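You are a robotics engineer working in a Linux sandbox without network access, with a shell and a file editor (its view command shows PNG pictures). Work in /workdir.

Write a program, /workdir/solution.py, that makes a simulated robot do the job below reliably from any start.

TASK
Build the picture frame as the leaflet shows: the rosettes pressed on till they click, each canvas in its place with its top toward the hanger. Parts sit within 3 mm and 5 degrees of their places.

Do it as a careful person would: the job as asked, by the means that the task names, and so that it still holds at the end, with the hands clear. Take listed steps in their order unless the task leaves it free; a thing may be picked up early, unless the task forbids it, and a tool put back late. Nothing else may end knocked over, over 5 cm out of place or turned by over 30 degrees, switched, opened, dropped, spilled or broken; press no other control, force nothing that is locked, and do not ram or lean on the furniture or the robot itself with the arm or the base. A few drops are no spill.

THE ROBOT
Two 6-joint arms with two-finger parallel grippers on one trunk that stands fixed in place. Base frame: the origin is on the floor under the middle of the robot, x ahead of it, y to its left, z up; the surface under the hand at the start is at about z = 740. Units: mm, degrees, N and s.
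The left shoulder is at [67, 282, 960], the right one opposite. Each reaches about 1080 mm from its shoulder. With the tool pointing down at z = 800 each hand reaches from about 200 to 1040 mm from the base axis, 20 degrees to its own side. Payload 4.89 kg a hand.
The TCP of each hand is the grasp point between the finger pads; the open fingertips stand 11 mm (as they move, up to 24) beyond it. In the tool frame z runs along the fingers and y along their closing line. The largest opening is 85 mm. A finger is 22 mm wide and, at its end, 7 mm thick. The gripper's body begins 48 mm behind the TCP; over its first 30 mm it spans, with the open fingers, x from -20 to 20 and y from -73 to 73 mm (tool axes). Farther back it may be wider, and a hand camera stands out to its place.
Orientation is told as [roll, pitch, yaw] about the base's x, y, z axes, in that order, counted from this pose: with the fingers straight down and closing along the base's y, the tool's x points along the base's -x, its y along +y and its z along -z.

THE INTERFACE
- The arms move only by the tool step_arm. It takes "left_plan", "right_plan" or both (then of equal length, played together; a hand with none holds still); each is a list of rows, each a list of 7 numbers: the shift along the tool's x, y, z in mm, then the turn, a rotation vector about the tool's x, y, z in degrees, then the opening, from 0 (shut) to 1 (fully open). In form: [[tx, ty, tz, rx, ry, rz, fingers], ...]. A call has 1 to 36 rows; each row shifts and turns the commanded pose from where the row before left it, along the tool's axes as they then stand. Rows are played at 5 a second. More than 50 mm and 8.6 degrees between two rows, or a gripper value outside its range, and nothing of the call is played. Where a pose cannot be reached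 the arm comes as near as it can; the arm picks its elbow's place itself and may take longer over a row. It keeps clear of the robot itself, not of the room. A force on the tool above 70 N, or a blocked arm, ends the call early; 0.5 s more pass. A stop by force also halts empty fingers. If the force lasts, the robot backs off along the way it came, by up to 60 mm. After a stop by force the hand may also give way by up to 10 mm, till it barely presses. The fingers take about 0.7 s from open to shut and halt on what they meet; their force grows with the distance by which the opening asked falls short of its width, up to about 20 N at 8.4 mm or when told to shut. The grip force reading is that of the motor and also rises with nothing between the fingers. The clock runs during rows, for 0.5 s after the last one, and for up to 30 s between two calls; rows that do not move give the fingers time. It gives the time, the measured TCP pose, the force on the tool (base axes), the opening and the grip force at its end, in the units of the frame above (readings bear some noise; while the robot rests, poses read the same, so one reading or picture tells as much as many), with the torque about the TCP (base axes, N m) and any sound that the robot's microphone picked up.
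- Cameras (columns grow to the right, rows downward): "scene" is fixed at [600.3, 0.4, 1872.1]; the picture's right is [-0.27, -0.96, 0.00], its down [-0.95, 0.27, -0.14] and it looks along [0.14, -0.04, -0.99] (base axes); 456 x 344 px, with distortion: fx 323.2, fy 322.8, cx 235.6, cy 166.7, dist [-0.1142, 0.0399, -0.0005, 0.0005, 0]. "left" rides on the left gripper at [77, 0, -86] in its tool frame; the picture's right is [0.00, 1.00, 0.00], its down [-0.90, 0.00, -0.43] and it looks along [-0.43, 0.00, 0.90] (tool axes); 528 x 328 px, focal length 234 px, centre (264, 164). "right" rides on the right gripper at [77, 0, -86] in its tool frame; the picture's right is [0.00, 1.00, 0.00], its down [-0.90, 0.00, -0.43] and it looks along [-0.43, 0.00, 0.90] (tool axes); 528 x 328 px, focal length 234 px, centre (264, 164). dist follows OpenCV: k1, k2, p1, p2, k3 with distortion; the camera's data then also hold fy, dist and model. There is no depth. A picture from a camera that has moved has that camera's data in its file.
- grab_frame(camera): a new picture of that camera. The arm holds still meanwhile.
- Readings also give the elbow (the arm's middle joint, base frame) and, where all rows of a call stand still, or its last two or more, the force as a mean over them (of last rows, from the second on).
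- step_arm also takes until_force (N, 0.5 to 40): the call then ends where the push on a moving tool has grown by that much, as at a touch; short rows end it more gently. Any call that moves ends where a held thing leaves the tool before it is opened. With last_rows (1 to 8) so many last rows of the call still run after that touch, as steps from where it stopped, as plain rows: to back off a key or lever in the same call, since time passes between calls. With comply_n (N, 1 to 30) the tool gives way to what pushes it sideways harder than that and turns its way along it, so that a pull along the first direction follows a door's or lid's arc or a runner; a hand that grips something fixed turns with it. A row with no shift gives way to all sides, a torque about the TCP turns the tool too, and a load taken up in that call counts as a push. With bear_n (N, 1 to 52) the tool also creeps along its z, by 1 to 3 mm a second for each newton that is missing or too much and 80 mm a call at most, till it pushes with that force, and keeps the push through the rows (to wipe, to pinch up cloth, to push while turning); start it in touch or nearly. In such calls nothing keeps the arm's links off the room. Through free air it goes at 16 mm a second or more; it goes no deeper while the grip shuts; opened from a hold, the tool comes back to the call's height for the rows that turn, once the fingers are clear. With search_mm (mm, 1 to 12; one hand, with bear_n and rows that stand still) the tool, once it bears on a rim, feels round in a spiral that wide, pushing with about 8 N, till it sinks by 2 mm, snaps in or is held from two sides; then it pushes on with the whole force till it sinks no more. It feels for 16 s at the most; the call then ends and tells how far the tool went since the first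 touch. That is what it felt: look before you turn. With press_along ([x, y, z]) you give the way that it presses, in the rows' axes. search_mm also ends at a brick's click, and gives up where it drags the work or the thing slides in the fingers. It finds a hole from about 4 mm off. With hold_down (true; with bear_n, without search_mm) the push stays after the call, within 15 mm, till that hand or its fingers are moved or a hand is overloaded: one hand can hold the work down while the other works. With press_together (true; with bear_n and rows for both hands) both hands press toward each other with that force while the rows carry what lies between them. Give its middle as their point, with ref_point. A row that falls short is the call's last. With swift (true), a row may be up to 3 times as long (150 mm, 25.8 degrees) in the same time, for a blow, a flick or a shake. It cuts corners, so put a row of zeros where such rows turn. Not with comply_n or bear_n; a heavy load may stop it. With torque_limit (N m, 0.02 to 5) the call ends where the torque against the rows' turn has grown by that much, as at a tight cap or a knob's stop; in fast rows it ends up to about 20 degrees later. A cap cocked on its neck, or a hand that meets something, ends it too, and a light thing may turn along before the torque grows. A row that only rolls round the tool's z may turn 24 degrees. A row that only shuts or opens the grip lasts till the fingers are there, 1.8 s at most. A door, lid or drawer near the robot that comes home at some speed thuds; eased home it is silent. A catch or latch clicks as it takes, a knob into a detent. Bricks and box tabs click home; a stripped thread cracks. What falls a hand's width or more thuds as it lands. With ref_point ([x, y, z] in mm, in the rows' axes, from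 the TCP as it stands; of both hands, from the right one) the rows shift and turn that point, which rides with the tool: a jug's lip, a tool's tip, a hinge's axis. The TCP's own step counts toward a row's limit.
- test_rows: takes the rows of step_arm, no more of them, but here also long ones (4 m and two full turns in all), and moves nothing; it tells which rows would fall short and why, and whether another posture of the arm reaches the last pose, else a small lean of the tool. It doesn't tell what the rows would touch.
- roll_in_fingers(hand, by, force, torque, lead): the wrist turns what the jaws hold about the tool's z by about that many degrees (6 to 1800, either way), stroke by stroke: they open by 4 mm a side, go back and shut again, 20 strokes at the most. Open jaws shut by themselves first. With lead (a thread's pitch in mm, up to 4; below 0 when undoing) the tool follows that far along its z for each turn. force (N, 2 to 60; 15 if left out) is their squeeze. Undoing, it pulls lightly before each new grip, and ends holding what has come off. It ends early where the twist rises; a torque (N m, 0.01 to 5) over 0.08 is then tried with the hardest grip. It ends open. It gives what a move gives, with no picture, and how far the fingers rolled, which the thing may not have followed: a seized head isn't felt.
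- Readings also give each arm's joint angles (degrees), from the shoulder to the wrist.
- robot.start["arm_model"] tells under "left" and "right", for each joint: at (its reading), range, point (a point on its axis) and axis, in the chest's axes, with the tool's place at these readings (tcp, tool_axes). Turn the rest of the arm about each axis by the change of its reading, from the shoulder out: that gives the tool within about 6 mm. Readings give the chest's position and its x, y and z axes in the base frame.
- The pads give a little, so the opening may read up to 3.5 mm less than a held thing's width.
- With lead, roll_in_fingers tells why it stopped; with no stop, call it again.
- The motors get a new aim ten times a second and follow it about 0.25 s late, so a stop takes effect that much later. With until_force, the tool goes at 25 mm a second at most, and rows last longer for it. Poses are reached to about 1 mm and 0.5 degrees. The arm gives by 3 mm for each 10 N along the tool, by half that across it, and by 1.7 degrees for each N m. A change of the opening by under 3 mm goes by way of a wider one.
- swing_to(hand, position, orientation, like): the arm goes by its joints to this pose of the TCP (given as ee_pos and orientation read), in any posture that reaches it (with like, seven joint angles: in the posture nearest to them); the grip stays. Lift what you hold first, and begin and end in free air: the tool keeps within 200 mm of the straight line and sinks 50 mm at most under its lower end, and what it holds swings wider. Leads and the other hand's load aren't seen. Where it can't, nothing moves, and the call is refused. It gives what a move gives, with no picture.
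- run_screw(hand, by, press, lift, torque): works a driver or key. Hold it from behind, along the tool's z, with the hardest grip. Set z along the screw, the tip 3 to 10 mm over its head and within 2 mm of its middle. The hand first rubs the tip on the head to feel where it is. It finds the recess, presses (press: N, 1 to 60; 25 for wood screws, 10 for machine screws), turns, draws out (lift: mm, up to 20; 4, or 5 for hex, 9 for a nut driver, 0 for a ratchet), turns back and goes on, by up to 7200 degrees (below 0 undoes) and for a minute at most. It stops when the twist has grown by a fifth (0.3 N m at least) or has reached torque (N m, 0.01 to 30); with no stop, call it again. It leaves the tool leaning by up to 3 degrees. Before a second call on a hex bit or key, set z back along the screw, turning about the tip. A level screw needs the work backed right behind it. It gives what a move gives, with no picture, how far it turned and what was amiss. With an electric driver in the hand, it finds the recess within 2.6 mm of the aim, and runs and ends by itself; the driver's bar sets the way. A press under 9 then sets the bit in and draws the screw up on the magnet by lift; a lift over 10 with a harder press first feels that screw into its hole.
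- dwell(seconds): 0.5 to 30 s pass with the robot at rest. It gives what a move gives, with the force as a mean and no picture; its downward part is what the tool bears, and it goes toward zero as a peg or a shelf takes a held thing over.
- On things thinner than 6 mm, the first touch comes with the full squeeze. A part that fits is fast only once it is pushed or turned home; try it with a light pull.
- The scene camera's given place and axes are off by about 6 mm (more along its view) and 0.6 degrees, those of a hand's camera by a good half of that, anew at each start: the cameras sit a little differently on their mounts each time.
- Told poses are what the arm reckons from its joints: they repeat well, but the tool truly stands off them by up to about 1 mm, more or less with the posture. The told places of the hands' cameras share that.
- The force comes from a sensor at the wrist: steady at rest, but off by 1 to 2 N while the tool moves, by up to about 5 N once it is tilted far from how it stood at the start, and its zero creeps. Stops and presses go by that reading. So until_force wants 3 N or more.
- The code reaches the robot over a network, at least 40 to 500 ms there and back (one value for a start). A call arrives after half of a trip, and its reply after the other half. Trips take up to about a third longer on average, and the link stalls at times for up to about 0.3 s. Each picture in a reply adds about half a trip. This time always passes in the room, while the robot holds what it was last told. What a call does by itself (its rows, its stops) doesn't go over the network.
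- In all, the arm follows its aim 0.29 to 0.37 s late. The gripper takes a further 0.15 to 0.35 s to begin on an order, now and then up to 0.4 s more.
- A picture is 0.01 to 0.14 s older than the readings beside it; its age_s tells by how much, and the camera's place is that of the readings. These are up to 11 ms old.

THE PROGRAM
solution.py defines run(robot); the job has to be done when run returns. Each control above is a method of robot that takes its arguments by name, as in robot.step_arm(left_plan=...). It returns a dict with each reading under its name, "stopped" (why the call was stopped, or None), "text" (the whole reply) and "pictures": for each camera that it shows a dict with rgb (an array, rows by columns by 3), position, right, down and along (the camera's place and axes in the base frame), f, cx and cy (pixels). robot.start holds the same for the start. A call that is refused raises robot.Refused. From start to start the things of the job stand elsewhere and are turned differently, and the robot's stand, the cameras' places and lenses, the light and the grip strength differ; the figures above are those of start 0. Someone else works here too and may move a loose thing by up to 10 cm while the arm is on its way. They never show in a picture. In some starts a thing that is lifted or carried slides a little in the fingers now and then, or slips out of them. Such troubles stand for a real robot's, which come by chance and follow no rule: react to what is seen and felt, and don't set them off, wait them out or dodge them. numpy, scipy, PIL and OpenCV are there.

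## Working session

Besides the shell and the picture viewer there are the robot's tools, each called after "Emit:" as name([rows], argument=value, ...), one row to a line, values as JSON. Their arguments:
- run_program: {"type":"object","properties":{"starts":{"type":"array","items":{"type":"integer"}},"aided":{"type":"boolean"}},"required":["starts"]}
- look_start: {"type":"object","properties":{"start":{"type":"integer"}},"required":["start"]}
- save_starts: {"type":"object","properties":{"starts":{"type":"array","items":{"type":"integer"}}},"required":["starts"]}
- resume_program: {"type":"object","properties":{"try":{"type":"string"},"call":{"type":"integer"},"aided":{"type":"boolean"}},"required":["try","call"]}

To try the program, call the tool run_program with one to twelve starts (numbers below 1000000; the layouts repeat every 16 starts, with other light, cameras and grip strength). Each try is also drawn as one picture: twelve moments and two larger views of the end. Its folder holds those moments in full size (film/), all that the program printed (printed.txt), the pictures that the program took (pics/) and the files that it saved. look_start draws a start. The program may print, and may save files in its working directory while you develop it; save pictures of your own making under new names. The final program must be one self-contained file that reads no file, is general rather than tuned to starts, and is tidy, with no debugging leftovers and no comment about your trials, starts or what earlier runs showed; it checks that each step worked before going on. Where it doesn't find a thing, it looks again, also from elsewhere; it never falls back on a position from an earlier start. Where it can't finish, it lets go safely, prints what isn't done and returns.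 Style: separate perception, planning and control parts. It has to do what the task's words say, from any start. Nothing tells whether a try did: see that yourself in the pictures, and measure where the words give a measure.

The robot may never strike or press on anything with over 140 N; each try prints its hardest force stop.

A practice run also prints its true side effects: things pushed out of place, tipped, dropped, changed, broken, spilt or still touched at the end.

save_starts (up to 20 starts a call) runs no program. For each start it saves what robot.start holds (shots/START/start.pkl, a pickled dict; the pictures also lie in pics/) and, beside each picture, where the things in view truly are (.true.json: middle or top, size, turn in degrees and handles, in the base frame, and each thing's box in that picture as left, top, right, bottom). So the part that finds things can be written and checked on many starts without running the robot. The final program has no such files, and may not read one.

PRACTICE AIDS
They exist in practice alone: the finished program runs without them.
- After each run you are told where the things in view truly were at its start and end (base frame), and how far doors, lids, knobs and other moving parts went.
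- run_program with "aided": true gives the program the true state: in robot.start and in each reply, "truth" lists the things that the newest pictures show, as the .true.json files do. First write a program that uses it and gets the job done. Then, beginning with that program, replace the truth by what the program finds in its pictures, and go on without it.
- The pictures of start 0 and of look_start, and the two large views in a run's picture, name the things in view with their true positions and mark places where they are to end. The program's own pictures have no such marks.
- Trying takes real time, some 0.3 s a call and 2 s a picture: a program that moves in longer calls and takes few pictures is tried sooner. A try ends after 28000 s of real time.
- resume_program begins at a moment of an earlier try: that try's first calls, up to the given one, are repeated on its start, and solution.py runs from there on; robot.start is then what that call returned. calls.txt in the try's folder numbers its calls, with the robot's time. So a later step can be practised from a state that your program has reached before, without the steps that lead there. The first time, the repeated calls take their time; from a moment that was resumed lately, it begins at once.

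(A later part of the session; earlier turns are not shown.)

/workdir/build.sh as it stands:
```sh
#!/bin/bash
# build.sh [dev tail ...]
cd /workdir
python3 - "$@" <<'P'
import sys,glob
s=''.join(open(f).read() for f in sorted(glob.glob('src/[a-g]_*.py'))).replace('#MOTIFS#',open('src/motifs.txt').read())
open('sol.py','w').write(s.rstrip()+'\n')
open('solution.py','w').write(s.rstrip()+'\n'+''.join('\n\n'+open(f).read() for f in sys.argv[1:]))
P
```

```bash
cd /workdir && cat src/d_planning.py
```

```text
# ======================================================================================
# Planning
# ======================================================================================

CARRY_HEIGHT = TABLE_Z + 42     # of the lowest point of a hand or its load between two places
APPROACH = 45.0                 # height of a hand over its grip before it goes down
BACK_LIMIT = 1060.0             # x up to which a travelling hand is clear of the leaflet
LEANS = np.arange(-45, 46, 7.5)
STEEP_LEANS = (-45, -50, -55)
SIDE_LEANS = (-24, -20, -16, -10, 10, 16, 20, 24)
SKEWS = (-32, -24, -16, 16, 24, 32)
FERRY_COST = 2.0
WIDE_SLACK, NARROW_SLACK = 14.0, 7.0    # by which the fingers open wider than a part that they take
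RELEASE_SLACK = 3.0             # by which the fingers open to let go of a part in the frame


class Arm:
    """The reach of one arm."""
    HAND_LENGTH, WRIST_LENGTH, SIDE_OFFSET = 242.0, 99.7, 133.3
    MAX_STRETCH, MAX_ROLL, MIN_WRIST_Z = 809.0, 168.0, TABLE_Z + 85

    def __init__(self, name, start):
        self.name = name
        self.side = 1 if name == "left" else -1
        self.base = np.array(start["chest position"]) + start["arm_model"][name]["point"][0]

    def posture(self, tools):
        """For tool poses: the span from shoulder to wrist, the last joint's angle, and the wrist's height."""
        ahead = tools[..., :3, 2]
        wrist = tools[..., :3, 3] - self.HAND_LENGTH * ahead - self.base
        heading = (np.arctan2(wrist[..., 1], wrist[..., 0])
                   + self.side * np.arcsin(self.SIDE_OFFSET / np.hypot(wrist[..., 0], wrist[..., 1])))
        normal = np.stack([-np.sin(heading), np.cos(heading), np.zeros_like(heading)], -1)
        link = np.cross(ahead, normal)
        wrist = wrist - self.WRIST_LENGTH * link / np.linalg.norm(link, axis=-1, keepdims=True)
        roll = np.arctan2((normal * tools[..., :3, 0]).sum(-1), (normal * tools[..., :3, 1]).sum(-1))
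        return np.sqrt((wrist ** 2).sum(-1) - self.SIDE_OFFSET ** 2), np.degrees(roll), wrist[..., 2] + self.base[2]

    def reaches(self, tools, spare=0.0):
        stretch, roll, height = self.posture(tools)
        return ((stretch <= self.MAX_STRETCH - spare) & (abs(roll) <= self.MAX_ROLL - spare)
                & (height >= self.MIN_WRIST_Z) & (self.side * tools[..., 1, 3] > -320))

    def works_at(self, tools, spare=0.0):
        """Whether it reaches these poses, and those from which it comes down to them."""
        return self.reaches(tools, spare) & self.reaches(raised(tools, APPROACH), spare)

    @property
    def rest(self):
        return pose((560, 560 * self.side, 1000), TOOL_DOWN)

    def viewpoint(self, target, span, yaw=0.0, pitch=0.0):
        """A tool pose whose camera looks at the target from that far, leaning as much as reach requires."""
        outward = np.cross(target - self.base, UP)
        outward /= np.linalg.norm(outward)
        for lean in np.arange(0, 46, 5):
            rotation = twist(np.r_[0, 0, 0, lean * outward])[:3, :3] @ turn("z", yaw) @ turn("y", pitch) @ TOOL_DOWN
            tool = pose(target, rotation @ CAMERA_MOUNT[:3, :3]) @ pose((0, 0, -span)) @ inverse(CAMERA_MOUNT)
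            if self.reaches(tool) and apply(tool, hand_points(MAX_OPENING))[:, 2].min() > CARRY_HEIGHT - 5:
                return tool
        return None


@cache
def hand_points(gap):
    """Points on the outside of a hand with its camera, in the tool frame."""
    outline = Shape(4.0)
    for low, high in hand_boxes(gap):
        outline.block(low, high)
    directions = np.array([d for d in itertools.product((-1, 0, 1), repeat=3) if any(d)], float)
    housing = CAMERA_MOUNT[:3, 3] + 32 * directions / np.linalg.norm(directions, axis=1, keepdims=True)
    return np.vstack([outline.edges[0], corners_of(hand_boxes(gap)), housing])


def is_clear(points, obstacles, margin):
    """Whether the points can come straight down without touching the table or a level (shape, pose)."""
    points = points[points[:, 2] < CARRY_HEIGHT]
    for shape, place in obstacles:
        local = apply(inverse(place), points)[:, None]
        low, high = shape.boxes[:, 0], shape.boxes[:, 1]
        over = ((local[..., :2] > low[:, :2] - margin) & (local[..., :2] < high[:, :2] + margin)).all(2)
        if (over & (local[..., 2] < high[:, 2] + 1)).any():
            return False
    return bool((points[:, 2] > TABLE_Z + 0.5).all())


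@dataclass(eq=False)
class Grip:
    """One way to hold a part. Poses are those of the tool in the part's frame."""
    approach: np.ndarray    # as the fingers shut
    held: np.ndarray        # once the pads have set the part straight
    width: float
    cost: float
    slacks: tuple = (WIDE_SLACK, NARROW_SLACK)

    def points(self, tool, slack):
        """The hand's outline at a tool pose, from open by slack to shut on the part."""
        return apply(tool, np.vstack([hand_points(self.width), hand_points(self.width + slack)]))


def leaning_grip(kind, shift, yaw, width, lean):
    """The tool pose that centres the pads' contact on the part, with the tool leaning about their closing line."""
    rotation = turn("y", lean) @ TOOL_DOWN
    along, up = np.meshgrid(np.linspace(-FINGER_HALF_WIDTH, FINGER_HALF_WIDTH, 45), np.linspace(0, 20, 41))
    pad = np.c_[along.ravel(), np.zeros(along.size), finger_length(width) - up.ravel()] @ rotation.T
    height = kind.tip_height - pad[:, 2].min()
    touching = pad[pad[:, 2] + height < kind.size[2]]
    return level(shift, 0, 0, yaw) @ pose((-touching[:, 0].mean(), 0, height), rotation)


@cache
def grips_for(kind):
    """The grips that are exact enough to set a part into its place, cheapest first."""
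    grips = []
    for (shift, yaw, width), lean in itertools.product(kind.grips, LEANS):
        tool = leaning_grip(kind, shift, yaw, width, lean)
        sighted = all(shows_length(kind, inverse(tool) @ pose((slide, 0, 0)), width) for slide in (-3, 3))
        cost = (lean / 28) ** 2 + (shift / 70) ** 2 + 3 * (not sighted) + 0.4 * (width > 60)
        if apply(tool, hand_points(width))[:, 2].min() > 1 and apply(tool, CAMERA_MOUNT[:3, 3])[2] > 62:
            grips.append(Grip(tool, tool, width, cost))
    return sorted(grips, key=lambda grip: grip.cost)


def steep_grips(kind):
    for (shift, yaw, width), lean in itertools.product(kind.grips, STEEP_LEANS):
        for skew in (0, kind.symmetry / 2) if kind is ROSETTE else (0,):
            tool = leaning_grip(kind, shift, yaw + skew, width, lean)
            yield Grip(tool, tool, width, 1 + (lean / 28) ** 2 + (shift / 70) ** 2)


def turned_about_tips(grip, rotation):
    tips = pose(apply(grip.held, (0, 0, finger_length(grip.width))))
    return tips @ pose(rotation=rotation) @ inverse(tips) @ grip.held


def sideways_grips(kind):
    """The tool leans to a finger's side; the pads tip the bar as they shut."""
    for grip, lean in itertools.product(grips_for(kind), SIDE_LEANS):
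        tool = turned_about_tips(grip, turn("x", lean))
        tool = raised(tool, 1.0 - grip.points(tool, NARROW_SLACK)[:, 2].min())
        tips = apply(tool, [(x, y, finger_length(grip.width)) for y in (-grip.width / 2, grip.width / 2)
                            for x in (-FINGER_HALF_WIDTH, FINGER_HALF_WIDTH)])
        if tips[:, 2].reshape(2, 2).min(1).max() < kind.size[2] - 2.8:
            yield Grip(tool, grip.held, grip.width, grip.cost + 2 + (lean / 12) ** 2, (NARROW_SLACK,))


def skew_grips(kind):
    """The tool stands askew; the pads swing the bar round on the table as they shut."""
    for grip, skew in itertools.product(grips_for(kind), SKEWS):
        angle = np.radians(abs(skew))
        slack = round(grip.width * (1 / np.cos(angle) - 1) + 2 * FINGER_HALF_WIDTH * np.tan(angle) + WIDE_SLACK)
        if grip.held[2, 2] > -0.85:
            yield Grip(turned_about_tips(grip, turn("z", skew)), grip.held, grip.width,
                       grip.cost + 5 + (skew / 15) ** 2, (slack,))


@cache
def fetching_grips_for(kind):
    """The exact grips and rougher ones that reach farther, cheapest first."""
    grips = [*grips_for(kind), *steep_grips(kind)]
    if kind.landmarks:
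        grips += [*sideways_grips(kind), *skew_grips(kind)]
    return sorted(grips, key=lambda grip: grip.cost)


@dataclass(eq=False)
class Move:
    """One carry: a part goes to its slot, or to a spot from which it can be taken there."""
    arm: Arm
    part: Part
    turned: float           # by which of its symmetries the part's frame is turned for the grip
    grip: Grip
    slack: float            # by which the fingers open wider than the part
    target: np.ndarray
    slot: Slot
    cost: float

    @property
    def source(self):
        return self.part.place @ level(0, 0, 0, self.turned)


class Layout:
    """Where everything is thought to be."""

    def __init__(self, board, table_map):
        self.board = board
        self.table_map = table_map
        self.loose = []
        self.fitted = {}    # slot: the pose of its part in the board's frame

    def open_slots(self):
        """The empty slots of the first step that is not done."""
        steps = ([slot for slot in step if slot not in self.fitted] for step in STEPS)
        return next((slots for slots in steps if slots), [])

    def missing(self):
        """How many parts of each kind are known neither in the frame nor on the table."""
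        needed = Counter(slot.kind for slot in SLOTS if slot not in self.fitted)
        return needed - Counter(part.kind for part in self.loose)

    def walls(self, slot):
        """The slots of the fitted bars by which the slot's part has to go."""
        if slot.kind.motif:
            return [wall for wall in self.fitted
                    if wall.kind.landmarks and abs(apply(inverse(wall.seat), slot.seat[:3, 3])[1]) < 50]
        return [wall for wall in self.fitted if slot.kind is SHORT_DIVIDER and wall.kind is LONG_DIVIDER]

    def seat(self, slot):
        """Where the slot's part belongs: midway between its walls, or in their notch, as they stand."""
        shift = np.zeros(3)
        for wall in self.walls(slot):
            nearest = (apply(inverse(wall.seat), slot.seat[:3, 3])[0], 0, 0)
            offset = (apply(self.fitted[wall], nearest) - apply(wall.seat, nearest)) * (1, 1, 0)
            across = wall.seat[:3, 1]
            shift += across * (across @ offset) / 2 if slot.kind.motif else offset
        return self.board @ pose(shift) @ slot.seat

    def frame(self, without=None):
        """The board and what is on it, as (shape, pose)."""
        return [(BOARD.shape, self.board)] + [(slot.kind.shape, self.board @ place)
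                                              for slot, place in self.fitted.items() if slot is not without]

    def bodies(self, without=None):
        return self.frame() + [(part.kind.shape, part.place) for part in self.loose if part is not without]

    def near(self, place, without=None):
        return [body for body in self.bodies(without)
                if distance(body[1], place) < 230 + np.linalg.norm(body[0].corners[-1])]

    def touches_leaflet(self, points):
        return self.table_map.lookup(self.table_map.leaflet, points).any()


class Planner:
    """Chooses arms, grips and the order of the parts within a step."""

    def __init__(self, arms, layout):
        self.arms, self.layout = arms, layout
        self.shunned = []   # tool poses under which something has gone wrong

    def shuns(self, tool):
        return any(distance(tool, other) < 8 and angle_between(tool, other) < 5 for other in self.shunned)

    def placings(self, slot):
        """The (arm, grip) with which a part can be set into the slot, cheapest first."""
        seat = raised(self.layout.seat(slot), slot.kind.release_height)
        obstacles = self.layout.frame(without=slot)
        result = []
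        for grip in grips_for(slot.kind):
            tool = seat @ grip.held
            arms = [arm for arm in self.arms if arm.works_at(tool, spare=3)]
            if arms and not self.shuns(tool) and is_clear(grip.points(tool, RELEASE_SLACK), obstacles, 0.7):
                result += [(arm, grip) for arm in arms]
        return result

    def has_room(self, arm, tool, width):
        """Whether a hand that holds something so wide can go down to that pose at the frame."""
        points = apply(raised(tool, 1.5), hand_points(width))
        return arm.reaches(tool, spare=-5) and is_clear(points, self.layout.frame(), 0.0)

    def picking(self, arm, part, place, grip):
        """(turn, slack) with which the arm can take a part at that place by the grip, or None."""
        for turned in np.arange(0, 360, part.kind.symmetry):
            tool = place @ level(0, 0, 0, turned) @ grip.approach
            if not arm.works_at(tool, spare=-5 * (grip.cost > 3.5)) or self.shuns(tool):
                continue
            obstacles = self.layout.near(tool, without=part)
            for slack in np.minimum(grip.slacks, MAX_OPENING - grip.width):
                points = grip.points(tool, slack)
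                if grip.approach is not grip.held:
                    swept = apply(tool @ inverse(grip.held), part.kind.shape.edges[0])
                    points = np.vstack([points, np.maximum(swept, (-np.inf, -np.inf, TABLE_Z + 1))])
                if is_clear(points, obstacles, 2.0) and not self.layout.touches_leaflet(points):
                    return turned, slack
        return None

    def direct(self, part, slot, placings):
        for arm, grip in placings:
            way = self.picking(arm, part, part.place, grip)
            if way:
                cost = grip.cost + 0.3 * (way[1] < WIDE_SLACK) + distance(part.place, self.layout.seat(slot)) / 2000
                return Move(arm, part, way[0], grip, way[1], self.layout.seat(slot), slot, cost)
        return None

    def free_spots(self, part):
        """Level poses on the bare table, with room for the fingers all round."""
        table_map = self.layout.table_map
        free = table_map.top & ~table_map.covered_by(Part(BOARD, self.layout.board), 20)
        for other in self.layout.loose:
            if other is not part:
                free &= ~table_map.covered_by(other, 0)
        for tool in self.shunned:
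            free &= np.linalg.norm(table_map.points[..., :2] - tool[:2, 3], axis=2) > 15
        room = cv2.distanceTransform(free.astype(np.uint8), cv2.DIST_L2, 3) * table_map.STEP > 24
        yaws = np.arange(0, 360, 15 if part.kind is not ROSETTE else 45)
        spots = np.array([level(x, y, TABLE_Z, yaw) for x in range(660, 961, 20) for y in range(-520, 521, 20)
                          for yaw in yaws])
        length, width, _ = part.kind.size
        outline = np.array([(x, y, 0, 1) for x in np.linspace(-length / 2, length / 2, 9)
                            for y in (-width / 2, 0, width / 2)])
        points = np.einsum("nij,kj->nki", spots, outline)
        return spots[table_map.lookup(room, points).all(1)]

    def resting_spot(self, arm, kind, held, tool):
        """The free spot on which a load can be set down with the least travel, or None."""
        spots = self.free_spots(Part(kind, tool @ held))
        tools = spots @ inverse(held)
        effort = np.linalg.norm(tools[:, :3, 3] - tool[:3, 3], axis=1) - 40 * (tools[:, :3, 0] @ tool[:3, 0])
        effort[~arm.works_at(tools, spare=10)] = np.inf
        return spots[effort.argmin()] if np.isfinite(effort).any() else None

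    def ferry(self, part, slot, placings):
        """A carry to a spot on the table from which the part can go to the slot."""
        spots = self.free_spots(part)
        seat = self.layout.seat(slot)
        detour = sum(np.linalg.norm(spots[:, :2, 3] - place[:2, 3], axis=1) for place in (part.place, seat))
        onward = np.full(len(spots), np.inf)
        for arm, grip in placings[:12]:
            onward = np.minimum(onward, np.where(arm.works_at(spots @ grip.held, spare=10), grip.cost, np.inf))
        best = None
        for grip, arm in itertools.product(fetching_grips_for(part.kind), self.arms):
            floor = FERRY_COST + 0.4 * grip.cost
            if not np.isfinite(onward).any() or best and floor + onward.min() >= best.cost - 0.3:
                break
            way = self.picking(arm, part, part.place, grip)
            if way:
                costs = np.where(arm.works_at(spots @ grip.held, spare=6), floor + onward + detour / 2000, np.inf)
                if costs.min() < (best.cost if best else np.inf):
                    best = Move(arm, part, way[0], grip, way[1], spots[costs.argmin()], None, costs.min())
        return best

    def move_for(self, part, slot, placings):
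        move = self.direct(part, slot, placings)
        if placings and (move is None or move.cost > FERRY_COST + placings[0][1].cost + 0.3):
            options = [option for option in (move, self.ferry(part, slot, placings)) if option]
            move = min(options, key=lambda option: option.cost, default=None)
        return move

    def next_move(self, slots):
        """The cheapest carry of the best pairing of loose parts with these slots, or None. Strays go first."""
        parts = [part for part in self.layout.loose if any(part.kind is slot.kind for slot in slots)]
        parts = [part for part in parts if part.is_stray] or parts
        costs, placings = np.full((len(slots), len(parts)), 1e6), [self.placings(slot) for slot in slots]
        for (i, slot), (j, part) in itertools.product(enumerate(slots), enumerate(parts)):
            if part.kind is slot.kind and placings[i]:
                move = self.direct(part, slot, placings[i])
                costs[i, j] = min(move.cost if move else np.inf, FERRY_COST + placings[i][0][1].cost + 0.5)
        for i, j in sorted(zip(*linear_sum_assignment(costs)), key=lambda pair: costs[pair]):
            move = costs[i, j] < 1e6 and self.move_for(parts[j], slots[i], placings[i])
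            if move:
                return move
        return None


def yaw_and_lean(tool):
    """Splits a tool's orientation into a turn about the upright and a lean in the turned frame."""
    axis = np.cross(-UP, tool[:3, 2])
    lean = axis / (np.linalg.norm(axis) + 1e-12) * np.degrees(np.arccos(np.clip(-tool[2, 2], -1, 1)))
    yaw = yaw_of(twist(np.r_[0, 0, 0, -lean])[:3, :3] @ tool[:3, :3] @ TOOL_DOWN)
    return yaw, turn("z", -yaw) @ lean


def route(arm, start, goal, outline):
    """Tool poses from start to goal that keep an outline (tool frame) over the parts and off the leaflet."""
    def made_safe(tool):
        points = apply(tool, outline)
        tool = pose((min(0, BACK_LIMIT - points[:, 0].max()), 0, max(0, CARRY_HEIGHT - points[:, 2].min()))) @ tool
        inward = np.r_[arm.base[:2] - tool[:2, 3], 0]
        while arm.posture(tool)[0] > arm.MAX_STRETCH + 1:
            tool = pose(3 * inward / np.linalg.norm(inward)) @ tool
        return tool

    def at_height_of(tool, other):
        return raised(tool, max(0, other[2, 3] - tool[2, 3]))

    (yaw, lean), (goal_yaw, goal_lean) = yaw_and_lean(start), yaw_and_lean(goal)
    if distance(start, goal) < 12 and angle_between(start, goal) < 4:
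        return [goal]
    candidates = []
    for swing in wrap(goal_yaw - yaw) + np.array([0, -360, 360]):
        count = 2 + int(max(distance(start, goal) / 35, abs(swing) / 7, np.linalg.norm(goal_lean - lean) / 7))
        tools = [made_safe(pose(start[:3, 3] + share * (goal[:3, 3] - start[:3, 3]), turn("z", yaw + share * swing))
                           @ twist(np.r_[0, 0, 0, lean + share * (goal_lean - lean)]) @ pose(rotation=TOOL_DOWN))
                 for share in np.linspace(0, 1, count)]
        candidates.append((abs(np.unwrap(arm.posture(np.array(tools))[1], period=360)).max(), tools))
        if candidates[-1][0] < 174:
            break
    tools = min(candidates, key=lambda candidate: candidate[0])[1]
    return [at_height_of(start, tools[0]), *tools, at_height_of(goal, tools[-1]), goal]
```

```bash
cd /workdir && cat src/e_control.py; cat src/dev.py
```

```text
# ======================================================================================
# Control
# ======================================================================================

class Setback(Exception):
    """A step did not work, but the job can go on after a fresh look."""


class FrameLost(Setback):
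    """The frame does not show where it was thought to be."""


@dataclass
class Load:
    """What a hand holds."""
    kind: Kind
    held: np.ndarray    # its pose in the tool frame
    width: float        # between the pads

    @classmethod
    def taken(cls, kind, grip, place):
        """The load once the pads have centred and straightened a part at that place in the tool frame."""
        pinched = np.array([apply(grip.held, (0, 0, finger_length(grip.width)))[0], 0, kind.size[2] / 2])
        middle = apply(place, pinched) * (1, 0, 1)
        return cls(kind, pose(middle, grip.held[:3, :3].T) @ pose(-pinched), grip.width)

    @property
    def pinch(self):
        """The point of its underside below the pads, in its own frame."""
        return apply(inverse(self.held), (0, 0, finger_length(self.width) - 4)) * (1, 1, 0)


class Hand:
    """Moves one arm and takes the pictures of its camera."""
    ROWS_PER_CALL = 36

    def __init__(self, robot, name):
        self.robot, self.name = robot, name
        self.arm = Arm(name, robot.start)
        self.camera = Camera(CAMERA_MOUNT)
        self.reading = robot.start
        self.opening = MAX_OPENING
        self.load = None
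        self.clicked = False

    @property
    def tool(self):
        angles = Rotation.from_euler("xyz", self.reading[self.name + "_orientation"], degrees=True)
        return pose(self.reading[self.name + "_ee_pos"], angles.as_matrix() @ TOOL_DOWN)

    @property
    def gap(self):
        return self.reading[self.name + "_finger_gap"]

    @property
    def force(self):
        return np.array(self.reading[self.name + "_force"])

    @property
    def outline(self):
        """Points round the hand and its load, in the tool frame."""
        if self.load is None:
            return hand_points(round(self.opening))
        return np.vstack([hand_points(self.load.width), apply(self.load.held, self.load.kind.shape.corners)])

    @property
    def is_holding(self):
        return self.load is not None and -4 < self.gap - self.load.width < 3

    def check_load(self):
        if not self.is_holding:
            raise Setback(f"the {self.load.kind.name} has left the fingers")

    def listen(self, reply):
        self.reading = {**self.reading, **reply}
        self.clicked |= "snap" in reply["text"] or "click" in reply["text"]
        return reply

    def look(self):
        picture = self.listen(self.robot.grab_frame(camera=self.name))["pictures"][self.name]
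        return View(picture, self.camera, self.tool[:3, 3], self.load.width if self.is_holding else self.gap)

    def play(self, rows, **options):
        """Plays rows of shifts and turns. Returns why they were stopped, or None."""
        plan = [[*map(float, row), self.opening / MAX_OPENING] for row in rows]
        for first in range(0, len(plan), self.ROWS_PER_CALL):
            rows_of_call = {self.name + "_plan": plan[first:first + self.ROWS_PER_CALL]}
            stopped = self.listen(self.robot.step_arm(**rows_of_call, **options))["stopped"]
            if stopped:
                return stopped
        return None

    def follow(self, tools, stride=35.0, swing=7.0, **options):
        """Goes through the poses in rows of at most stride mm and swing degrees."""
        rows, last = [], self.tool
        for tool in tools:
            way = untwist(inverse(last) @ tool)
            count = int(np.ceil(max(np.linalg.norm(way[:3]) / stride, np.linalg.norm(way[3:]) / swing) - 1e-3))
            stops = [twist(way * i / max(count, 1)) for i in range(count + 1)]
            rows += [untwist(inverse(a) @ b) for a, b in zip(stops, stops[1:])]
            last = tool if count else last
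        return self.play(rows or [np.zeros(6)], **options)

    def travel(self, goal, opening=None):
        """Goes to a pose over the parts. The fingers take the new opening on the way."""
        if opening is not None:
            self.opening = opening
        stopped = self.follow(route(self.arm, self.tool, goal, self.outline))
        if stopped:
            raise Setback(f"the {self.name} arm was stopped: {stopped}")

    def rise(self, least=0.0):
        """Goes straight up until it is over the parts."""
        height = max(least, CARRY_HEIGHT - apply(self.tool, self.outline)[:, 2].min())
        if height > 0:
            self.follow([raised(self.tool, min(height, 5)), raised(self.tool, height)], stride=14)

    def set_opening(self, opening):
        self.opening = float(np.clip(opening, 0, MAX_OPENING))
        self.play([np.zeros(6)])

    def let_go(self, slack):
        self.set_opening(self.load.width + slack)
        self.load = None
        self.rise(30)

    def lower(self, height, force=4.0, stride=1.2):
        """Goes straight down to that height of the TCP. Returns whether it got there without a touch."""
        return not self.follow([raised(self.tool, height - self.tool[2, 3])], stride=stride, until_force=force)

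    def bear_down(self, rows, force, **options):
        self.play(rows, bear_n=force, press_along=[float(v) for v in -self.tool[2, :3]], **options)

    def feel_for_pegs(self):
        """Bears down and feels round in a spiral until the load sinks in."""
        self.bear_down([np.zeros(6)] * 4, 10, search_mm=4)

    def rub_round(self, radius):
        """Bears down lightly and takes the load once round a small circle, so that it can drop into its place."""
        angle = np.linspace(0, 2 * np.pi, 14)
        places = np.pad(radius * np.c_[np.cos(angle), np.sin(angle)], ((2, 2), (0, 1)))
        self.bear_down(np.pad(np.diff(places, axis=0) @ self.tool[:3, :3], ((0, 0), (0, 3))), 3.5)
        self.follow([raised(self.tool, 1.2)])

    def miss(self, goal):
        """How the middle of the load stands off where it would at the goal, and its ends by its yaw."""
        now, wanted = self.tool @ self.load.held, goal @ self.load.held
        swing = np.radians(wrap(yaw_of(now) - yaw_of(wanted)))
        return now[:3, 3] - wanted[:3, 3], abs(swing) * self.load.kind.size[0] / 2

    def settle(self, goal):
        """Works the load onto its goal. The joints stick, so each try swings those that have to move."""
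        for attempt in range(7):
            shift, swing = self.miss(goal)
            tolerance = 0.4 + 0.04 * attempt
            if swing > tolerance:
                aim = self.tool @ twist(untwist(inverse(self.tool) @ goal) * 0.8)
                loosen = twist((0, 0, 0, 0, 0, 1.2))
            elif np.hypot(*shift[:2]) + swing / 2 > 1.1 * tolerance:
                aim, loosen = pose(-0.8 * shift) @ self.tool, pose()
            else:
                return
            self.follow([pose((0, 1.5, 3)) @ aim @ loosen, raised(aim, 1.5), aim])


class Hands:
    """Both hands. One of them works while the other waits out of its way."""

    def __init__(self, robot):
        self.left, self.right = Hand(robot, "left"), Hand(robot, "right")
        self.active = self.left

    def __iter__(self):
        return iter((self.left, self.right))

    def use(self, name):
        for hand in self:
            if hand.name != name and distance(hand.tool, hand.arm.rest) > 20:
                self.active = hand
                hand.travel(hand.arm.rest, MAX_OPENING)
        self.active = getattr(self, name)
        return self.active

    def park(self):
        for hand in self:
            hand.rise()
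            hand.opening = MAX_OPENING
            hand.follow(route(hand.arm, hand.tool, hand.arm.rest, hand.outline))


# ---- development aids (not part of the final program) ----
import resource, pickle, time, os, sys, traceback
np.set_printoptions(precision=2, suppress=True, linewidth=220)
DEV = dict(n=0, calls=0, log=[], views=[], t0=time.time())
def _log(*a):
    DEV['log'].append(f"[{DEV['calls']}] " + ' '.join(str(x) for x in a))
def _mv(a, b):
    return untwist(inverse(a) @ b)
def _wrap(owner, name, after=None, before=None):
    old = owner[name] if isinstance(owner, dict) else getattr(owner, name)
    def new(*a, **k):
        s = before(*a, **k) if before else None
        r = old(*a, **k)
        if after: after(r, s, *a, **k)
        return r
    if isinstance(owner, dict): owner[name] = new
    else: setattr(owner, name, new)
class _Robot:
    def __init__(s, r): s.r = r; s.start = r.start; s.Refused = r.Refused
    def grab_frame(s, **k):
        DEV['calls'] += 1; t = time.time(); r = s.r.grab_frame(**k); DEV['tp'] = DEV.get('tp', 0) + time.time() - t
        return r
    def step_arm(s, **k):
        DEV['calls'] += 1; t = time.time(); r = s.r.step_arm(**k); DEV['ts'] = DEV.get('ts', 0) + time.time() - t
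        h = 'left' if 'left_plan' in k else 'right'
        opt = {a: b for a, b in k.items() if 'plan' not in a and a != 'press_along'}
        extra = [l for l in r['text'].split('\n') if not any(l.startswith(p) for p in ('left_', 'right_', 'clock', 'chest'))]
        _log('   step', h, len(k[h + '_plan']), opt or '', 't', r['clock'], r[h + '_ee_pos'], r[h + '_orientation'], 'F', r[h + '_force'], 'M', r[h + '_moment'], 'gap', r[h + '_finger_gap'], ' | '.join(extra)[:300])
        return r
def _look(v, s, hand):
    v.n = DEV['n']; DEV['n'] += 1
    DEV['views'].append(dict(n=v.n, call=DEV['calls'], hand=hand.name, rgb=v.rgb, tool=v.tool, gap=v.gap, focal=v.focal, centre=v.centre, mount=hand.camera.mount, table=hand.camera.table_colour, fits=[]))
    _log('   look', v.n)
_wrap(Hand, 'look', _look)
_KINDS = {k.name: k for k in [BOARD] + [s.kind for s in SLOTS]}
_SHAPES = {id(k.shape): k.name for k in _KINDS.values()}
def _note(views, what, kind, before, after, support, occ=()):
    for v in views:
        DEV['views'][v.n]['fits'].append(dict(what=what, kind=kind.name, before=before, after=after, support=support, occ=[(_SHAPES[id(s)], p) for s, p in occ]))
    _log('  ', what, kind.name, [v.n for v in views], f'sup {support:.2f}', 'moved', _mv(before, after), 'at', after[:3, 3], f'{yaw_of(after):.1f}')
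G = globals()
_wrap(G, 'fit_lying', lambda r, s, views, part, occluders=(), *a, **k: _note(views, 'lying', part.kind, part.place, r[0], r[1], occluders))
_wrap(G, 'track_held', lambda r, s, view, kind, held, keen, occ=(): _note([view], 'held', kind, view.tool @ held, view.tool @ r[0], r[1], occ))
_wrap(G, 'fit_held', lambda r, s, view, kind, held, doubt, *a: _log('      try', doubt, f'{r[1]:.2f}', _mv(held, r[0])))
_wrap(G, 'fit_frame', lambda r, s, views, bodies, occ=(), *a, **k: _note(views, 'board', BOARD, bodies[0][1], r[0], r[1], list(occ) + bodies[1:]))
_wrap(G, 'fit_fitted', lambda r, s, views, kind, place, occ, play=2: _note(views, 'fitted' if play > 1 else 'wall', kind, place, r[0], r[1], occ))
_wrap(G, 'calibrate', lambda r, s, views, board: _log('calibrate', len(views), None if r is None else (r[:3, 3], yaw_of(r)), _mv(CAMERA_MOUNT, views[0].camera.mount)))
_wrap(G, 'detect', lambda r, s, *a, **k: _log('detect', [(p.kind.name, p.place[:2, 3].round().tolist(), round(yaw_of(p.place)), round(float(p.score), 2)) for p in r]))
_wrap(G, 'hanger_side', lambda r, s, *a: _log(f'hanger {r:.2f}'))
_wrap(G, 'presence', lambda r, s, S, kind, place: _log(f'   presence {kind.name} {r:.2f}') if r < 0.15 and r != 0 else None)
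_wrap(G, 'climb', lambda r, s, S, kind, place: _log('   climb', untwist(place), '->', untwist(r), colour_scores(S, kind, r[None])))
_wrap(G, 'fit_stray', lambda r, s, views, kind, place, occ: _log('   stray fit', untwist(r[0]), f'{r[1]:.2f}'))
def _stray(r, s, views, kind, bodies, middles):
    DEV.setdefault('strays', []).append(dict(views=[v.n for v in views], kind=kind.name, occ=[(_SHAPES[id(a)], p) for a, p in bodies], middles=middles.astype('f4')))
    _log('STRAY', kind.name, [v.n for v in views], None if r is None else (r.place[:3, 3], round(yaw_of(r.place)), 'tilt', round(tilt_of(r.place)), round(float(r.score), 2)))
    if r: _note(views, 'stray', kind, r.place, r.place, r.score, bodies)
_wrap(G, 'find_stray', _stray)
_wrap(Hand, 'miss', lambda r, s, hand, goal: _log('   miss', r[0], f'{r[1]:.2f}'))
_wrap(Job, 'height_over_seat', lambda r, s, *a: _log(f'   height {r:.1f}' if len(a) == 3 else f'   corner {r:.1f}'))
_wrap(G, 'motif_match', lambda r, s, view, kind, *a, **k: _log('   motif', kind.name, np.array(r)))
def _gs(g):
    y, l = yaw_and_lean(g.approach); return f"x{apply(g.held,(0,0,24))[0]:.0f} yaw{y:.0f} lean{l[1]:.0f} side{l[0]:.0f} w{g.width:.0f}"
def _state(job):
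    L = job.layout
    return dict(cams={n: (h.camera.mount, 0, h.camera.table_colour, h.opening) for n, h in ((h.name, h) for h in job.hands)}, board=L.board,
                loose=[(p.kind.name, p.place) for p in L.loose], fitted={SLOTS.index(s): p for s, p in L.fitted.items()})
def _carry(job, move, *a, **k):
    DEV.setdefault('states', {})[DEV['calls']] = _state(job); DEV['map'] = (job.layout.table_map.top, job.layout.table_map.leaflet)
    _log('CARRY', move.part.kind.name, move.part.place[:2, 3], move.arm.name, _gs(move.grip), 'slack', move.slack, '->', move.slot.label if move.slot else ('spot', move.target[:2, 3], round(yaw_of(move.target))), f'cost {move.cost:.2f} real {time.time()-DEV["t0"]:.0f}s')
_wrap(Job, 'carry', None, _carry)
_old_init = Setback.__init__
def _sb(self, *a): _old_init(self, *a); _log('SETBACK', *a)
Setback.__init__ = _sb
_run = run
def run(robot):
    try:
        _run(_Robot(robot))
    except Exception:
        _log(traceback.format_exc()); print(traceback.format_exc()[-700:])
    finally:
        open('log.txt', 'w').write('\n'.join(DEV['log']) + '\n')
        pickle.dump({k: DEV.get(k) for k in ('views', 'states', 'map', 'strays')}, open('dev.pkl', 'wb'))
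        print('calls', DEV['calls'], 'views', DEV['n'], f'real {time.time()-DEV["t0"]:.0f}s (steps {DEV.get("ts",0):.0f} pics {DEV.get("tp",0):.0f} cpu {time.process_time():.0f} mem {resource.getrusage(0).ru_maxrss//1024})')
```

```bash
cd /workdir && cat src/f_job.py
```

```text
# ======================================================================================
# The job
# ======================================================================================

SURVEY_TARGETS = ((790, 430), (790, 130), (980, 130), (980, 430))
CALIBRATION_VIEWS = ((220, 0, 0), (160, 50, 0), (160, 95, 0), (160, 135, 0), (160, 0, -30), (160, -45, 0),
                     (160, -90, -25), (160, -135, 0))     # span, yaw and pitch
SEARCH_VIEWS = ((320, 0), (240, 100), (240, -100))          # span and yaw
RUB_RADII = (1.6, 1.0, 2.2, 1.3)
NUDGES = ((0, 0), (0, 0), (0.7, 0.7), (-0.7, -0.7))
LEAST_SUPPORT = 0.42
PATIENCE = 16       # so many carries or searches in a row may fail to add a part to the frame


class Eyes:
    """Takes the hands round for pictures and keeps the layout up to date."""

    def __init__(self, hands):
        self.hands = hands
        self.layout = None

    def views_from(self, hand, viewpoints):
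        views = []
        for tool in viewpoints:
            if tool is not None:
                hand.travel(tool, MAX_OPENING)
                views.append(hand.look())
        return views

    def views_round(self, hand, place, spans_and_yaws):
        target = np.r_[place[:2, 3], TABLE_Z]
        return self.views_from(hand, [hand.arm.viewpoint(target, span, yaw * hand.arm.side)
                                      for span, yaw in spans_and_yaws])

    def survey(self):
        """Pictures of the whole table."""
        views = []
        for name in ("left", "right"):
            hand = self.hands.use(name)
            targets = [np.array([x, y * hand.arm.side, TABLE_Z]) for x, y in SURVEY_TARGETS]
            views += self.views_from(hand, [hand.arm.viewpoint(target, 345) for target in targets])
        return views

    def find_board(self, views):
        """Finds the board and its hanger, and learns from it how the cameras sit. Returns its pose."""
        table_map = TableMap(views)
        found = detect(table_map, views, {BOARD: 1}, table_map.top)
        if not found:
            raise Setback("the board is not to be seen")
        board, close_views = found[0].place, []
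        for name in ("right", "left"):
            hand = self.hands.use(name)
            target = board[:3, 3] + (-30, 50 * hand.arm.side, 0)
            own_views = self.views_from(hand, [hand.arm.viewpoint(target, span, yaw * hand.arm.side, pitch)
                                               for span, yaw, pitch in CALIBRATION_VIEWS])
            board = calibrate(own_views, board)
            if board is None:
                raise Setback(f"the {name} camera's views of the board do not agree")
            close_views += own_views
        hanger = hanger_side(close_views, board)
        if abs(hanger) < 0.1:
            raise Setback("the hanger is not to be seen")
        return board @ level(0, 0, 0, 0 if hanger > 0 else 180)

    def get_ready(self):
        views = self.survey()
        self.layout = Layout(self.find_board(views), TableMap(views))
        self.look_for_parts(views, self.layout.table_map)

    # ---- loose parts -------------------------------------------------------------------

    def look_for_parts(self, views, table_map, least_support=0.0):
        """Forgets the parts that have gone from their places, and looks for the missing ones on the table."""
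        layout = self.layout
        if layout.loose:
            surprises = [Surprise(view, layout.frame()) for view in views]
            layout.loose = [part for part in layout.loose if presence(surprises, part.kind, part.place) > -0.1]
        allowed = table_map.seen & layout.table_map.lookup(layout.table_map.top, table_map.points)
        for part in [Part(BOARD, layout.board), *layout.loose]:
            allowed &= ~table_map.covered_by(part, 3)
        layout.loose += detect(table_map, views, layout.missing(), allowed, least_support)

    def look_for_strays(self, views, place):
        """Looks for missing parts that have come to lie in their slots or anywhere else near a place."""
        layout = self.layout
        steps = np.arange(-200, 201, 5)
        middles = np.array(list(itertools.product(steps, steps, (7, 15, 23, 31)))) + np.r_[place[:2, 3], TABLE_Z]
        middles = middles[layout.table_map.lookup(layout.table_map.top, middles)]
        for slot in layout.open_slots():
            if layout.missing()[slot.kind] and slot.kind is not ROSETTE:
                self.sees_in_place(views, slot)
        for kind in {slot.kind for slot in layout.open_slots()} & set(layout.missing()):
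            stray = find_stray(views, kind, layout.bodies(), middles)
            if stray:
                layout.loose.append(stray)

    def look_near(self, hand, place):
        """Looks afresh round a place, and from more sides as long as something is missing."""
        views = []
        for span_and_yaw in SEARCH_VIEWS:
            views += self.views_round(hand, place, [span_and_yaw])
            if views:
                self.look_for_parts(views, TableMap.around(views, place), 0.55)
                if not self.layout.missing():
                    return
        if views:
            self.look_for_strays(views, place)

    def look_everywhere(self):
        views = self.survey()
        self.look_for_parts(views, TableMap(views))
        if self.layout.missing():
            self.look_near(self.hands.active, self.layout.board)

    def sight_part(self, hand, part, shift):
        """Checks that a part lies where it was, and refines its place."""
        view, others = hand.look(), self.layout.near(part.place, without=part)
        place, support = fit_lying([view], part, others, shift)
        if support < LEAST_SUPPORT or presence([Surprise(view, others)], part.kind, place) < 0:
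            self.layout.loose.remove(part)
            raise Setback(f"the {part.kind.name} is not where it was")
        part.place = place
        if part.kind.motif and motif_match(view, part.kind, place)[1] < -0.2:
            part.place = place @ level(0, 0, 0, 180)
            raise Setback(f"the {part.kind.name} lies the other way up")

    def sight_load(self, hand, keen=True, occluders=()):
        """Looks how the load sits in the fingers. Returns the view."""
        hand.check_load()
        load, view = hand.load, hand.look()
        held, support = track_held(view, load.kind, load.held, keen, occluders)
        if support > 0.35:
            load.held = held
        return view

    # ---- the frame ---------------------------------------------------------------------

    def fit_board(self, views, board, occluders=(), shift=4.0):
        """The board's pose near a guess, and its support. Canvases have too much play to count."""
        bodies = shifted(self.layout.frame(), board @ inverse(self.layout.board))
        return fit_frame(views, [body for body in bodies if body[0].picture is None],
                         [*occluders, *(body for body in bodies if body[0].picture is not None)], shift)

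    def sight_frame(self, views, occluders=(), walls=()):
        """Refines where the frame stands, and where the given walls stand in it."""
        layout = self.layout
        board, support = self.fit_board(views, layout.board, occluders)
        if support < 0.55:
            wide_board, wide_support = self.fit_board(views, layout.board, occluders, 12)
            if wide_support > max(0.55, support + 0.15):
                board, support = wide_board, wide_support
        if support < 0.35:
            raise FrameLost("the board is not where it was")
        layout.board = board
        for wall in walls:
            place, support = fit_fitted(views, wall.kind, board @ layout.fitted[wall],
                                        [*occluders, *layout.frame(without=wall)], play=0.25)
            if support > 0.5:
                layout.fitted[wall] = inverse(board) @ place

    def find_frame(self, hand):
        """Looks for the frame, as far as it is built, round the place where it was."""
        layout = self.layout
        views = self.views_round(hand, layout.board, ((345, 0), (345, 70)))
        table_map = TableMap.around(views, layout.board)
        kind = replace(BOARD, mounted=tuple((slot.kind.shape, place) for slot, place in layout.fitted.items()))
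        guesses = [layout.board]
        for part in table_map.find(kind, table_map.seen, 1):
            swing = wrap(yaw_of(part.place) - yaw_of(layout.board), 180)
            guesses.append(level(*part.place[:3, 3], yaw_of(layout.board) + swing))
        board, support = max((self.fit_board(views, guess, shift=10) for guess in guesses), key=lambda fit: fit[1])
        if support < LEAST_SUPPORT:
            raise FrameLost("the board is not to be seen")
        layout.board = board

    def sees_in_place(self, views, slot):
        """Whether the slot's part shows in it, the right way up. If so, it is noted as fitted."""
        layout, kind = self.layout, slot.kind
        others = layout.frame(without=slot)
        place, support = fit_fitted(views, kind, layout.seat(slot), others)
        seen = (support > LEAST_SUPPORT and distance(place, layout.board @ slot.seat) < 2.8
                and presence([Surprise(view, others) for view in views], kind, place) > 0
                and (not kind.motif or sum(motif_match(view, kind, place)[1] for view in views) > 0))
        if seen:
            layout.fitted[slot] = inverse(layout.board) @ place
        return seen

    def check_slots(self, views, slots):
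        """Takes a part off the list of the fitted if it does not show in its slot. A rosette's click is proof enough."""
        for slot in slots:
            if not self.sees_in_place(views, slot) and slot.kind is not ROSETTE:
                del self.layout.fitted[slot]
                raise Setback(f"the {slot.label} does not show in its place")

    def inspect(self, hand):
        """A last look at the finished picture."""
        views = self.views_round(hand, self.layout.board, ((210, 0), (210, 100)))
        self.sight_frame(views)
        self.check_slots(views, STEPS[-1])


class Job:
    """Plans and carries until the frame is built."""

    def __init__(self, robot):
        self.hands = Hands(robot)
        self.eyes = Eyes(self.hands)
        self.planner = None
        self.done = False

    @property
    def layout(self):
        return self.eyes.layout

    # ---- one carry ---------------------------------------------------------------------

    def pick(self, hand, move):
        part, grip = move.part, move.grip
        hand.travel(raised(move.source @ grip.approach, APPROACH), grip.width + move.slack)
        self.eyes.sight_part(hand, part, 6)
        goal = move.source @ grip.approach
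        hand.follow([raised(goal, 28)], stride=10)
        hand.follow([goal], stride=5, until_force=8)
        self.eyes.sight_part(hand, part, 3)
        if abs(hand.tool[2, 3] - goal[2, 3]) > 2.5 or distance(hand.tool, move.source @ grip.approach) > 3.5:
            raise Setback(f"the fingers did not get round the {part.kind.name}")
        hand.set_opening(0)
        hand.load = Load.taken(part.kind, grip, inverse(hand.tool) @ move.source)
        self.layout.loose.remove(part)
        if not hand.is_holding:
            hand.let_go(move.slack)
            raise Setback(f"the fingers missed the {part.kind.name}")
        hand.rise(15)
        hand.check_load()

    def put_down(self, hand, spot):
        """Sets the load on the table."""
        hand.travel(raised(spot, CARRY_HEIGHT - TABLE_Z) @ inverse(hand.load.held))
        self.eyes.sight_load(hand)
        goal = spot @ inverse(hand.load.held)
        if not hand.follow([raised(goal, 25), raised(goal, 4)], stride=5, until_force=6):
            hand.lower(goal[2, 3] - 2)
        hand.check_load()
        if hand.tool[2, 3] > goal[2, 3] + 9:
            raise Setback(f"something is in the way of the {hand.load.kind.name}")
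        self.layout.loose.append(Part(hand.load.kind, spot))
        hand.let_go(NARROW_SLACK)

    def height_over_seat(self, hand, slot, points=None):
        """How high the load stands over its seat, at the pads or at the highest of some of its points."""
        points = [hand.load.pinch] if points is None else points
        height = apply(inverse(self.layout.seat(slot)) @ hand.tool @ hand.load.held, points)[:, 2].max()
        return height - slot.kind.release_height

    def rub_in(self, hand, slot, bottom):
        """Rubs a divider or a canvas that has caught on an edge until it goes down."""
        height = self.height_over_seat(hand, slot)
        for radius in RUB_RADII:
            if height < (2.3 if slot.kind.motif else 1.0) or not hand.is_holding:
                return
            hand.rub_round(radius)
            hand.lower(bottom)
            before, height = height, self.height_over_seat(hand, slot)
            if before - 0.7 < height < 2.3:
                return

    def set_in(self, hand, slot, goal):
        """One try to take the load down to its seat. Returns whether it is in."""
        kind = slot.kind
        entry, bottom = raised(goal, kind.entry_height + 3.5), goal[2, 3] + (kind.release_height or -2.5)
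        hand.clicked = False
        if hand.follow([entry], stride=5, until_force=8):
            return False
        hand.settle(entry)
        hand.lower(bottom)
        if kind not in (LONG_RAIL, SHORT_RAIL, ROSETTE):
            self.rub_in(hand, slot, bottom)
        elif self.height_over_seat(hand, slot) > 3 and hand.is_holding and not hand.clicked:
            hand.feel_for_pegs()
        if kind is ROSETTE:
            if not hand.clicked and hand.is_holding and self.height_over_seat(hand, slot) < 6:
                hand.lower(goal[2, 3] - 10, 25, stride=1)
            return hand.clicked
        self.eyes.sight_load(hand, False, self.layout.frame())
        return (self.height_over_seat(hand, slot) < 2.3
                and self.height_over_seat(hand, slot, kind.shape.corners[::2]) < 4.5)

    def insert(self, hand, slot):
        """Takes the load to its slot and sets it in, with a fresh look after each miss."""
        layout, load = self.layout, hand.load
        seat = layout.seat(slot)
        hand.travel(raised(seat, CARRY_HEIGHT - seat[2, 3]) @ inverse(load.held))
        for nudge in NUDGES:
            view = self.eyes.sight_load(hand)
            self.eyes.sight_frame([view], [(slot.kind.shape, view.tool @ load.held)], layout.walls(slot))
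            goal = layout.seat(slot) @ pose((*nudge, 0)) @ inverse(load.held)
            if not self.planner.has_room(hand.arm, raised(goal, slot.kind.release_height), load.width):
                raise Setback(f"the {slot.kind.name} sits badly in the fingers")
            if self.set_in(hand, slot, goal):
                return
            hand.rise()
        raise Setback(f"the {slot.label} does not go in")

    def carry(self, move):
        hand, slot = self.hands.use(move.arm.name), move.slot
        self.pick(hand, move)
        if slot is None:
            self.put_down(hand, move.target)
            return
        self.insert(hand, slot)
        hand.let_go(RELEASE_SLACK if slot.kind.motif else NARROW_SLACK)
        self.layout.fitted[slot] = inverse(self.layout.board) @ self.layout.seat(slot)
        view = hand.look()
        self.eyes.sight_frame([view])
        self.eyes.check_slots([view], [slot])

    # ---- the whole ---------------------------------------------------------------------

    def empty(self, hand):
        """Lifts a hand clear and puts its load, if any, back on the table."""
        if not hand.is_holding:
            hand.load = None
        hand.rise()
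        if hand.load:
            spot = self.planner.resting_spot(hand.arm, hand.load.kind, hand.load.held, hand.tool)
            if spot is None:
                raise Setback(f"there is no room for the {hand.load.kind.name}")
            self.put_down(hand, spot)

    def recover(self, setback):
        """Empties the hand and looks afresh at the place where things went wrong."""
        hand = self.hands.active
        place = hand.tool
        self.empty(hand)
        if self.planner:
            self.planner.shunned.append(place)
            if isinstance(setback, FrameLost):
                self.eyes.find_frame(hand)
            self.eyes.look_near(hand, place)

    def advance(self):
        """Does the next thing that has to be done."""
        if self.planner is None:
            self.eyes.get_ready()
            self.planner = Planner([hand.arm for hand in self.hands], self.layout)
        slots = self.layout.open_slots()
        if not slots:
            self.eyes.inspect(self.hands.active)
            self.done = True
            return
        if any(self.layout.missing()[slot.kind] for slot in slots):
            self.eyes.look_everywhere()
            slots = self.layout.open_slots()
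        move = self.planner.next_move(slots)
        if move:
            self.carry(move)
        elif self.planner.shunned:
            self.planner.shunned.clear()
        elif slots:
            print("no way to fetch the", slots[0].label)
            self.layout.loose = [part for part in self.layout.loose if part.kind is not slots[0].kind]

    def build(self):
        setback, most_fitted, fruitless = None, 0, 0
        while not self.done and fruitless < PATIENCE:
            try:
                if setback:
                    self.recover(setback)
                setback = None
                self.advance()
            except Setback as trouble:
                print(trouble)
                setback = trouble
            fitted = len(self.layout.fitted) if self.layout else 0
            most_fitted, fruitless = max(most_fitted, fitted), 0 if fitted > most_fitted else fruitless + 1

    def finish(self):
        """Lets go of whatever is held, takes the hands clear and says what is not done."""
        hand = self.hands.active
        try:
            self.empty(hand)
        except Setback as trouble:
            print(trouble)
            if hand.load:
                hand.lower(TABLE_Z, stride=3)
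                hand.let_go(NARROW_SLACK)
        self.hands.park()
        left = [slot.label for slot in SLOTS if not self.layout or slot not in self.layout.fitted]
        print("not done: " + ", ".join(left) if left else "the frame is built")


def run(robot):
    job = Job(robot)
    try:
        job.build()
    except robot.Refused as refusal:
        print("the robot refused a move:", refusal)
    finally:
        job.finish()
```

```bash
cd /workdir && ./build.sh src/dev.py && python3 -c "import solution" && cat sm.py lg.sh && ls
```

```text
"""sm.py RUN : one line per carry"""
import sys,glob,re,os
for d in sorted(glob.glob(f'/workdir/runs/{sys.argv[1]}*')):
    if not os.path.exists(d+'/log.txt'): print('==',d,'NO LOG'); continue
    print('==',d.split('/')[-1]); blocks=open(d+'/log.txt').read().split('CARRY ')
    for i,b in enumerate(blocks[1:],1):
        h=b.split('\n')[0]; m=re.match(r'(.*?) \[.*?\] (left|right) (.*?) slack \S+ -> (.*) cost',h)
        ev=[]
        for l in b.split('\n')[1:]:
            if 'search_mm' in l: ev.append('S'+(re.search(r'first touch: \[(.*?)\]',l).group(1).replace(' ','') if 'first touch: [' in l else '?'))
            if "'bear_n': 3.5" in l: ev.append('rub')
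            if ' corner ' in l and float(l.split()[-1])>2: ev.append('c'+l.split()[-1])
            if 'STRAY' in l or 'INJECT' in l: ev.append('<'+re.sub(r'array|[()\[\] ]+',' ',l.split('] ',1)[1])+'>')
            if 'snap' in l: ev.append('snap')
            if 'thud' in l: ev.append('THUD')
            if 'passed its limit' in l: ev.append('FORCE')
            if 'out of reach' in l: ev.append('REACH')
            if ' height ' in l and ev[-1:]!=['h'+l.split()[-1]]: ev.append('h'+l.split()[-1])
            if 'SETBACK' in l: ev.append('!'+l.split('SETBACK ')[1][4:40]+'!')
            if ' fitted ' in l:
                mm=re.search(r'sup (\S+) moved \[(.*?)\]',l); v=[float(x) for x in mm.group(2).split()]; ev.append(f'V{mm.group(1)}({v[0]:.1f},{v[1]:.1f},{v[2]:.1f},{v[5]:.1f})')
        sup=[float(x) for x in re.findall(r'held .*? sup (\S+)',b)]; bs=[float(x) for x in re.findall(r'board board .*? sup (\S+)',b)]; ly=[float(x) for x in re.findall(r'lying .*? sup (\S+)',b)]
        line=f"{i:2d} {m.group(1)[:13]:13s} {m.group(2)[0]} {m.group(3).replace(' side-0','').replace(' side0','').replace('yaw','y').replace('lean','l')}{' *' if 'spot' in m.group(4) else ''} m{b.count(' miss ')} sup {min(ly,default=0):.2f}/{min(sup,default=0):.2f}/{min(bs,default=0):.2f} "+' '.join(ev)
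        if len(sys.argv)<3 or re.search(r' S|!|THUD|FORCE|REACH|rub',line): print(line[:330])
#!/bin/bash
# lg.sh RUN from to : compact log between carries
f=$(ls -d /workdir/runs/$1* | head -1)/log.txt
awk -v a=$2 -v b=${3:-$2} '/CARRY/{c++} c>=a&&c<=b' $f | grep -v "  look " | sed -E 's/(left|right) joints allow a turn[^|]*\|?//; s/stopped in row ([0-9]+) \((left|right) hand\): the force on the tool changed by as much as[^|]*/TOUCH@\1/; s/stops so far[^|]*\|?//; s/step (left|right) //; s/ +/ /g; s/, /,/g; s/.until_force.: /uf/' | cut -c1-${W:-230}
bak
build.sh
dv.py
ex1.py
lg.sh
pics
runs
shots
show.py
sm.py
sol.py
solution.py
src
start0
tmp
xlib.py
```

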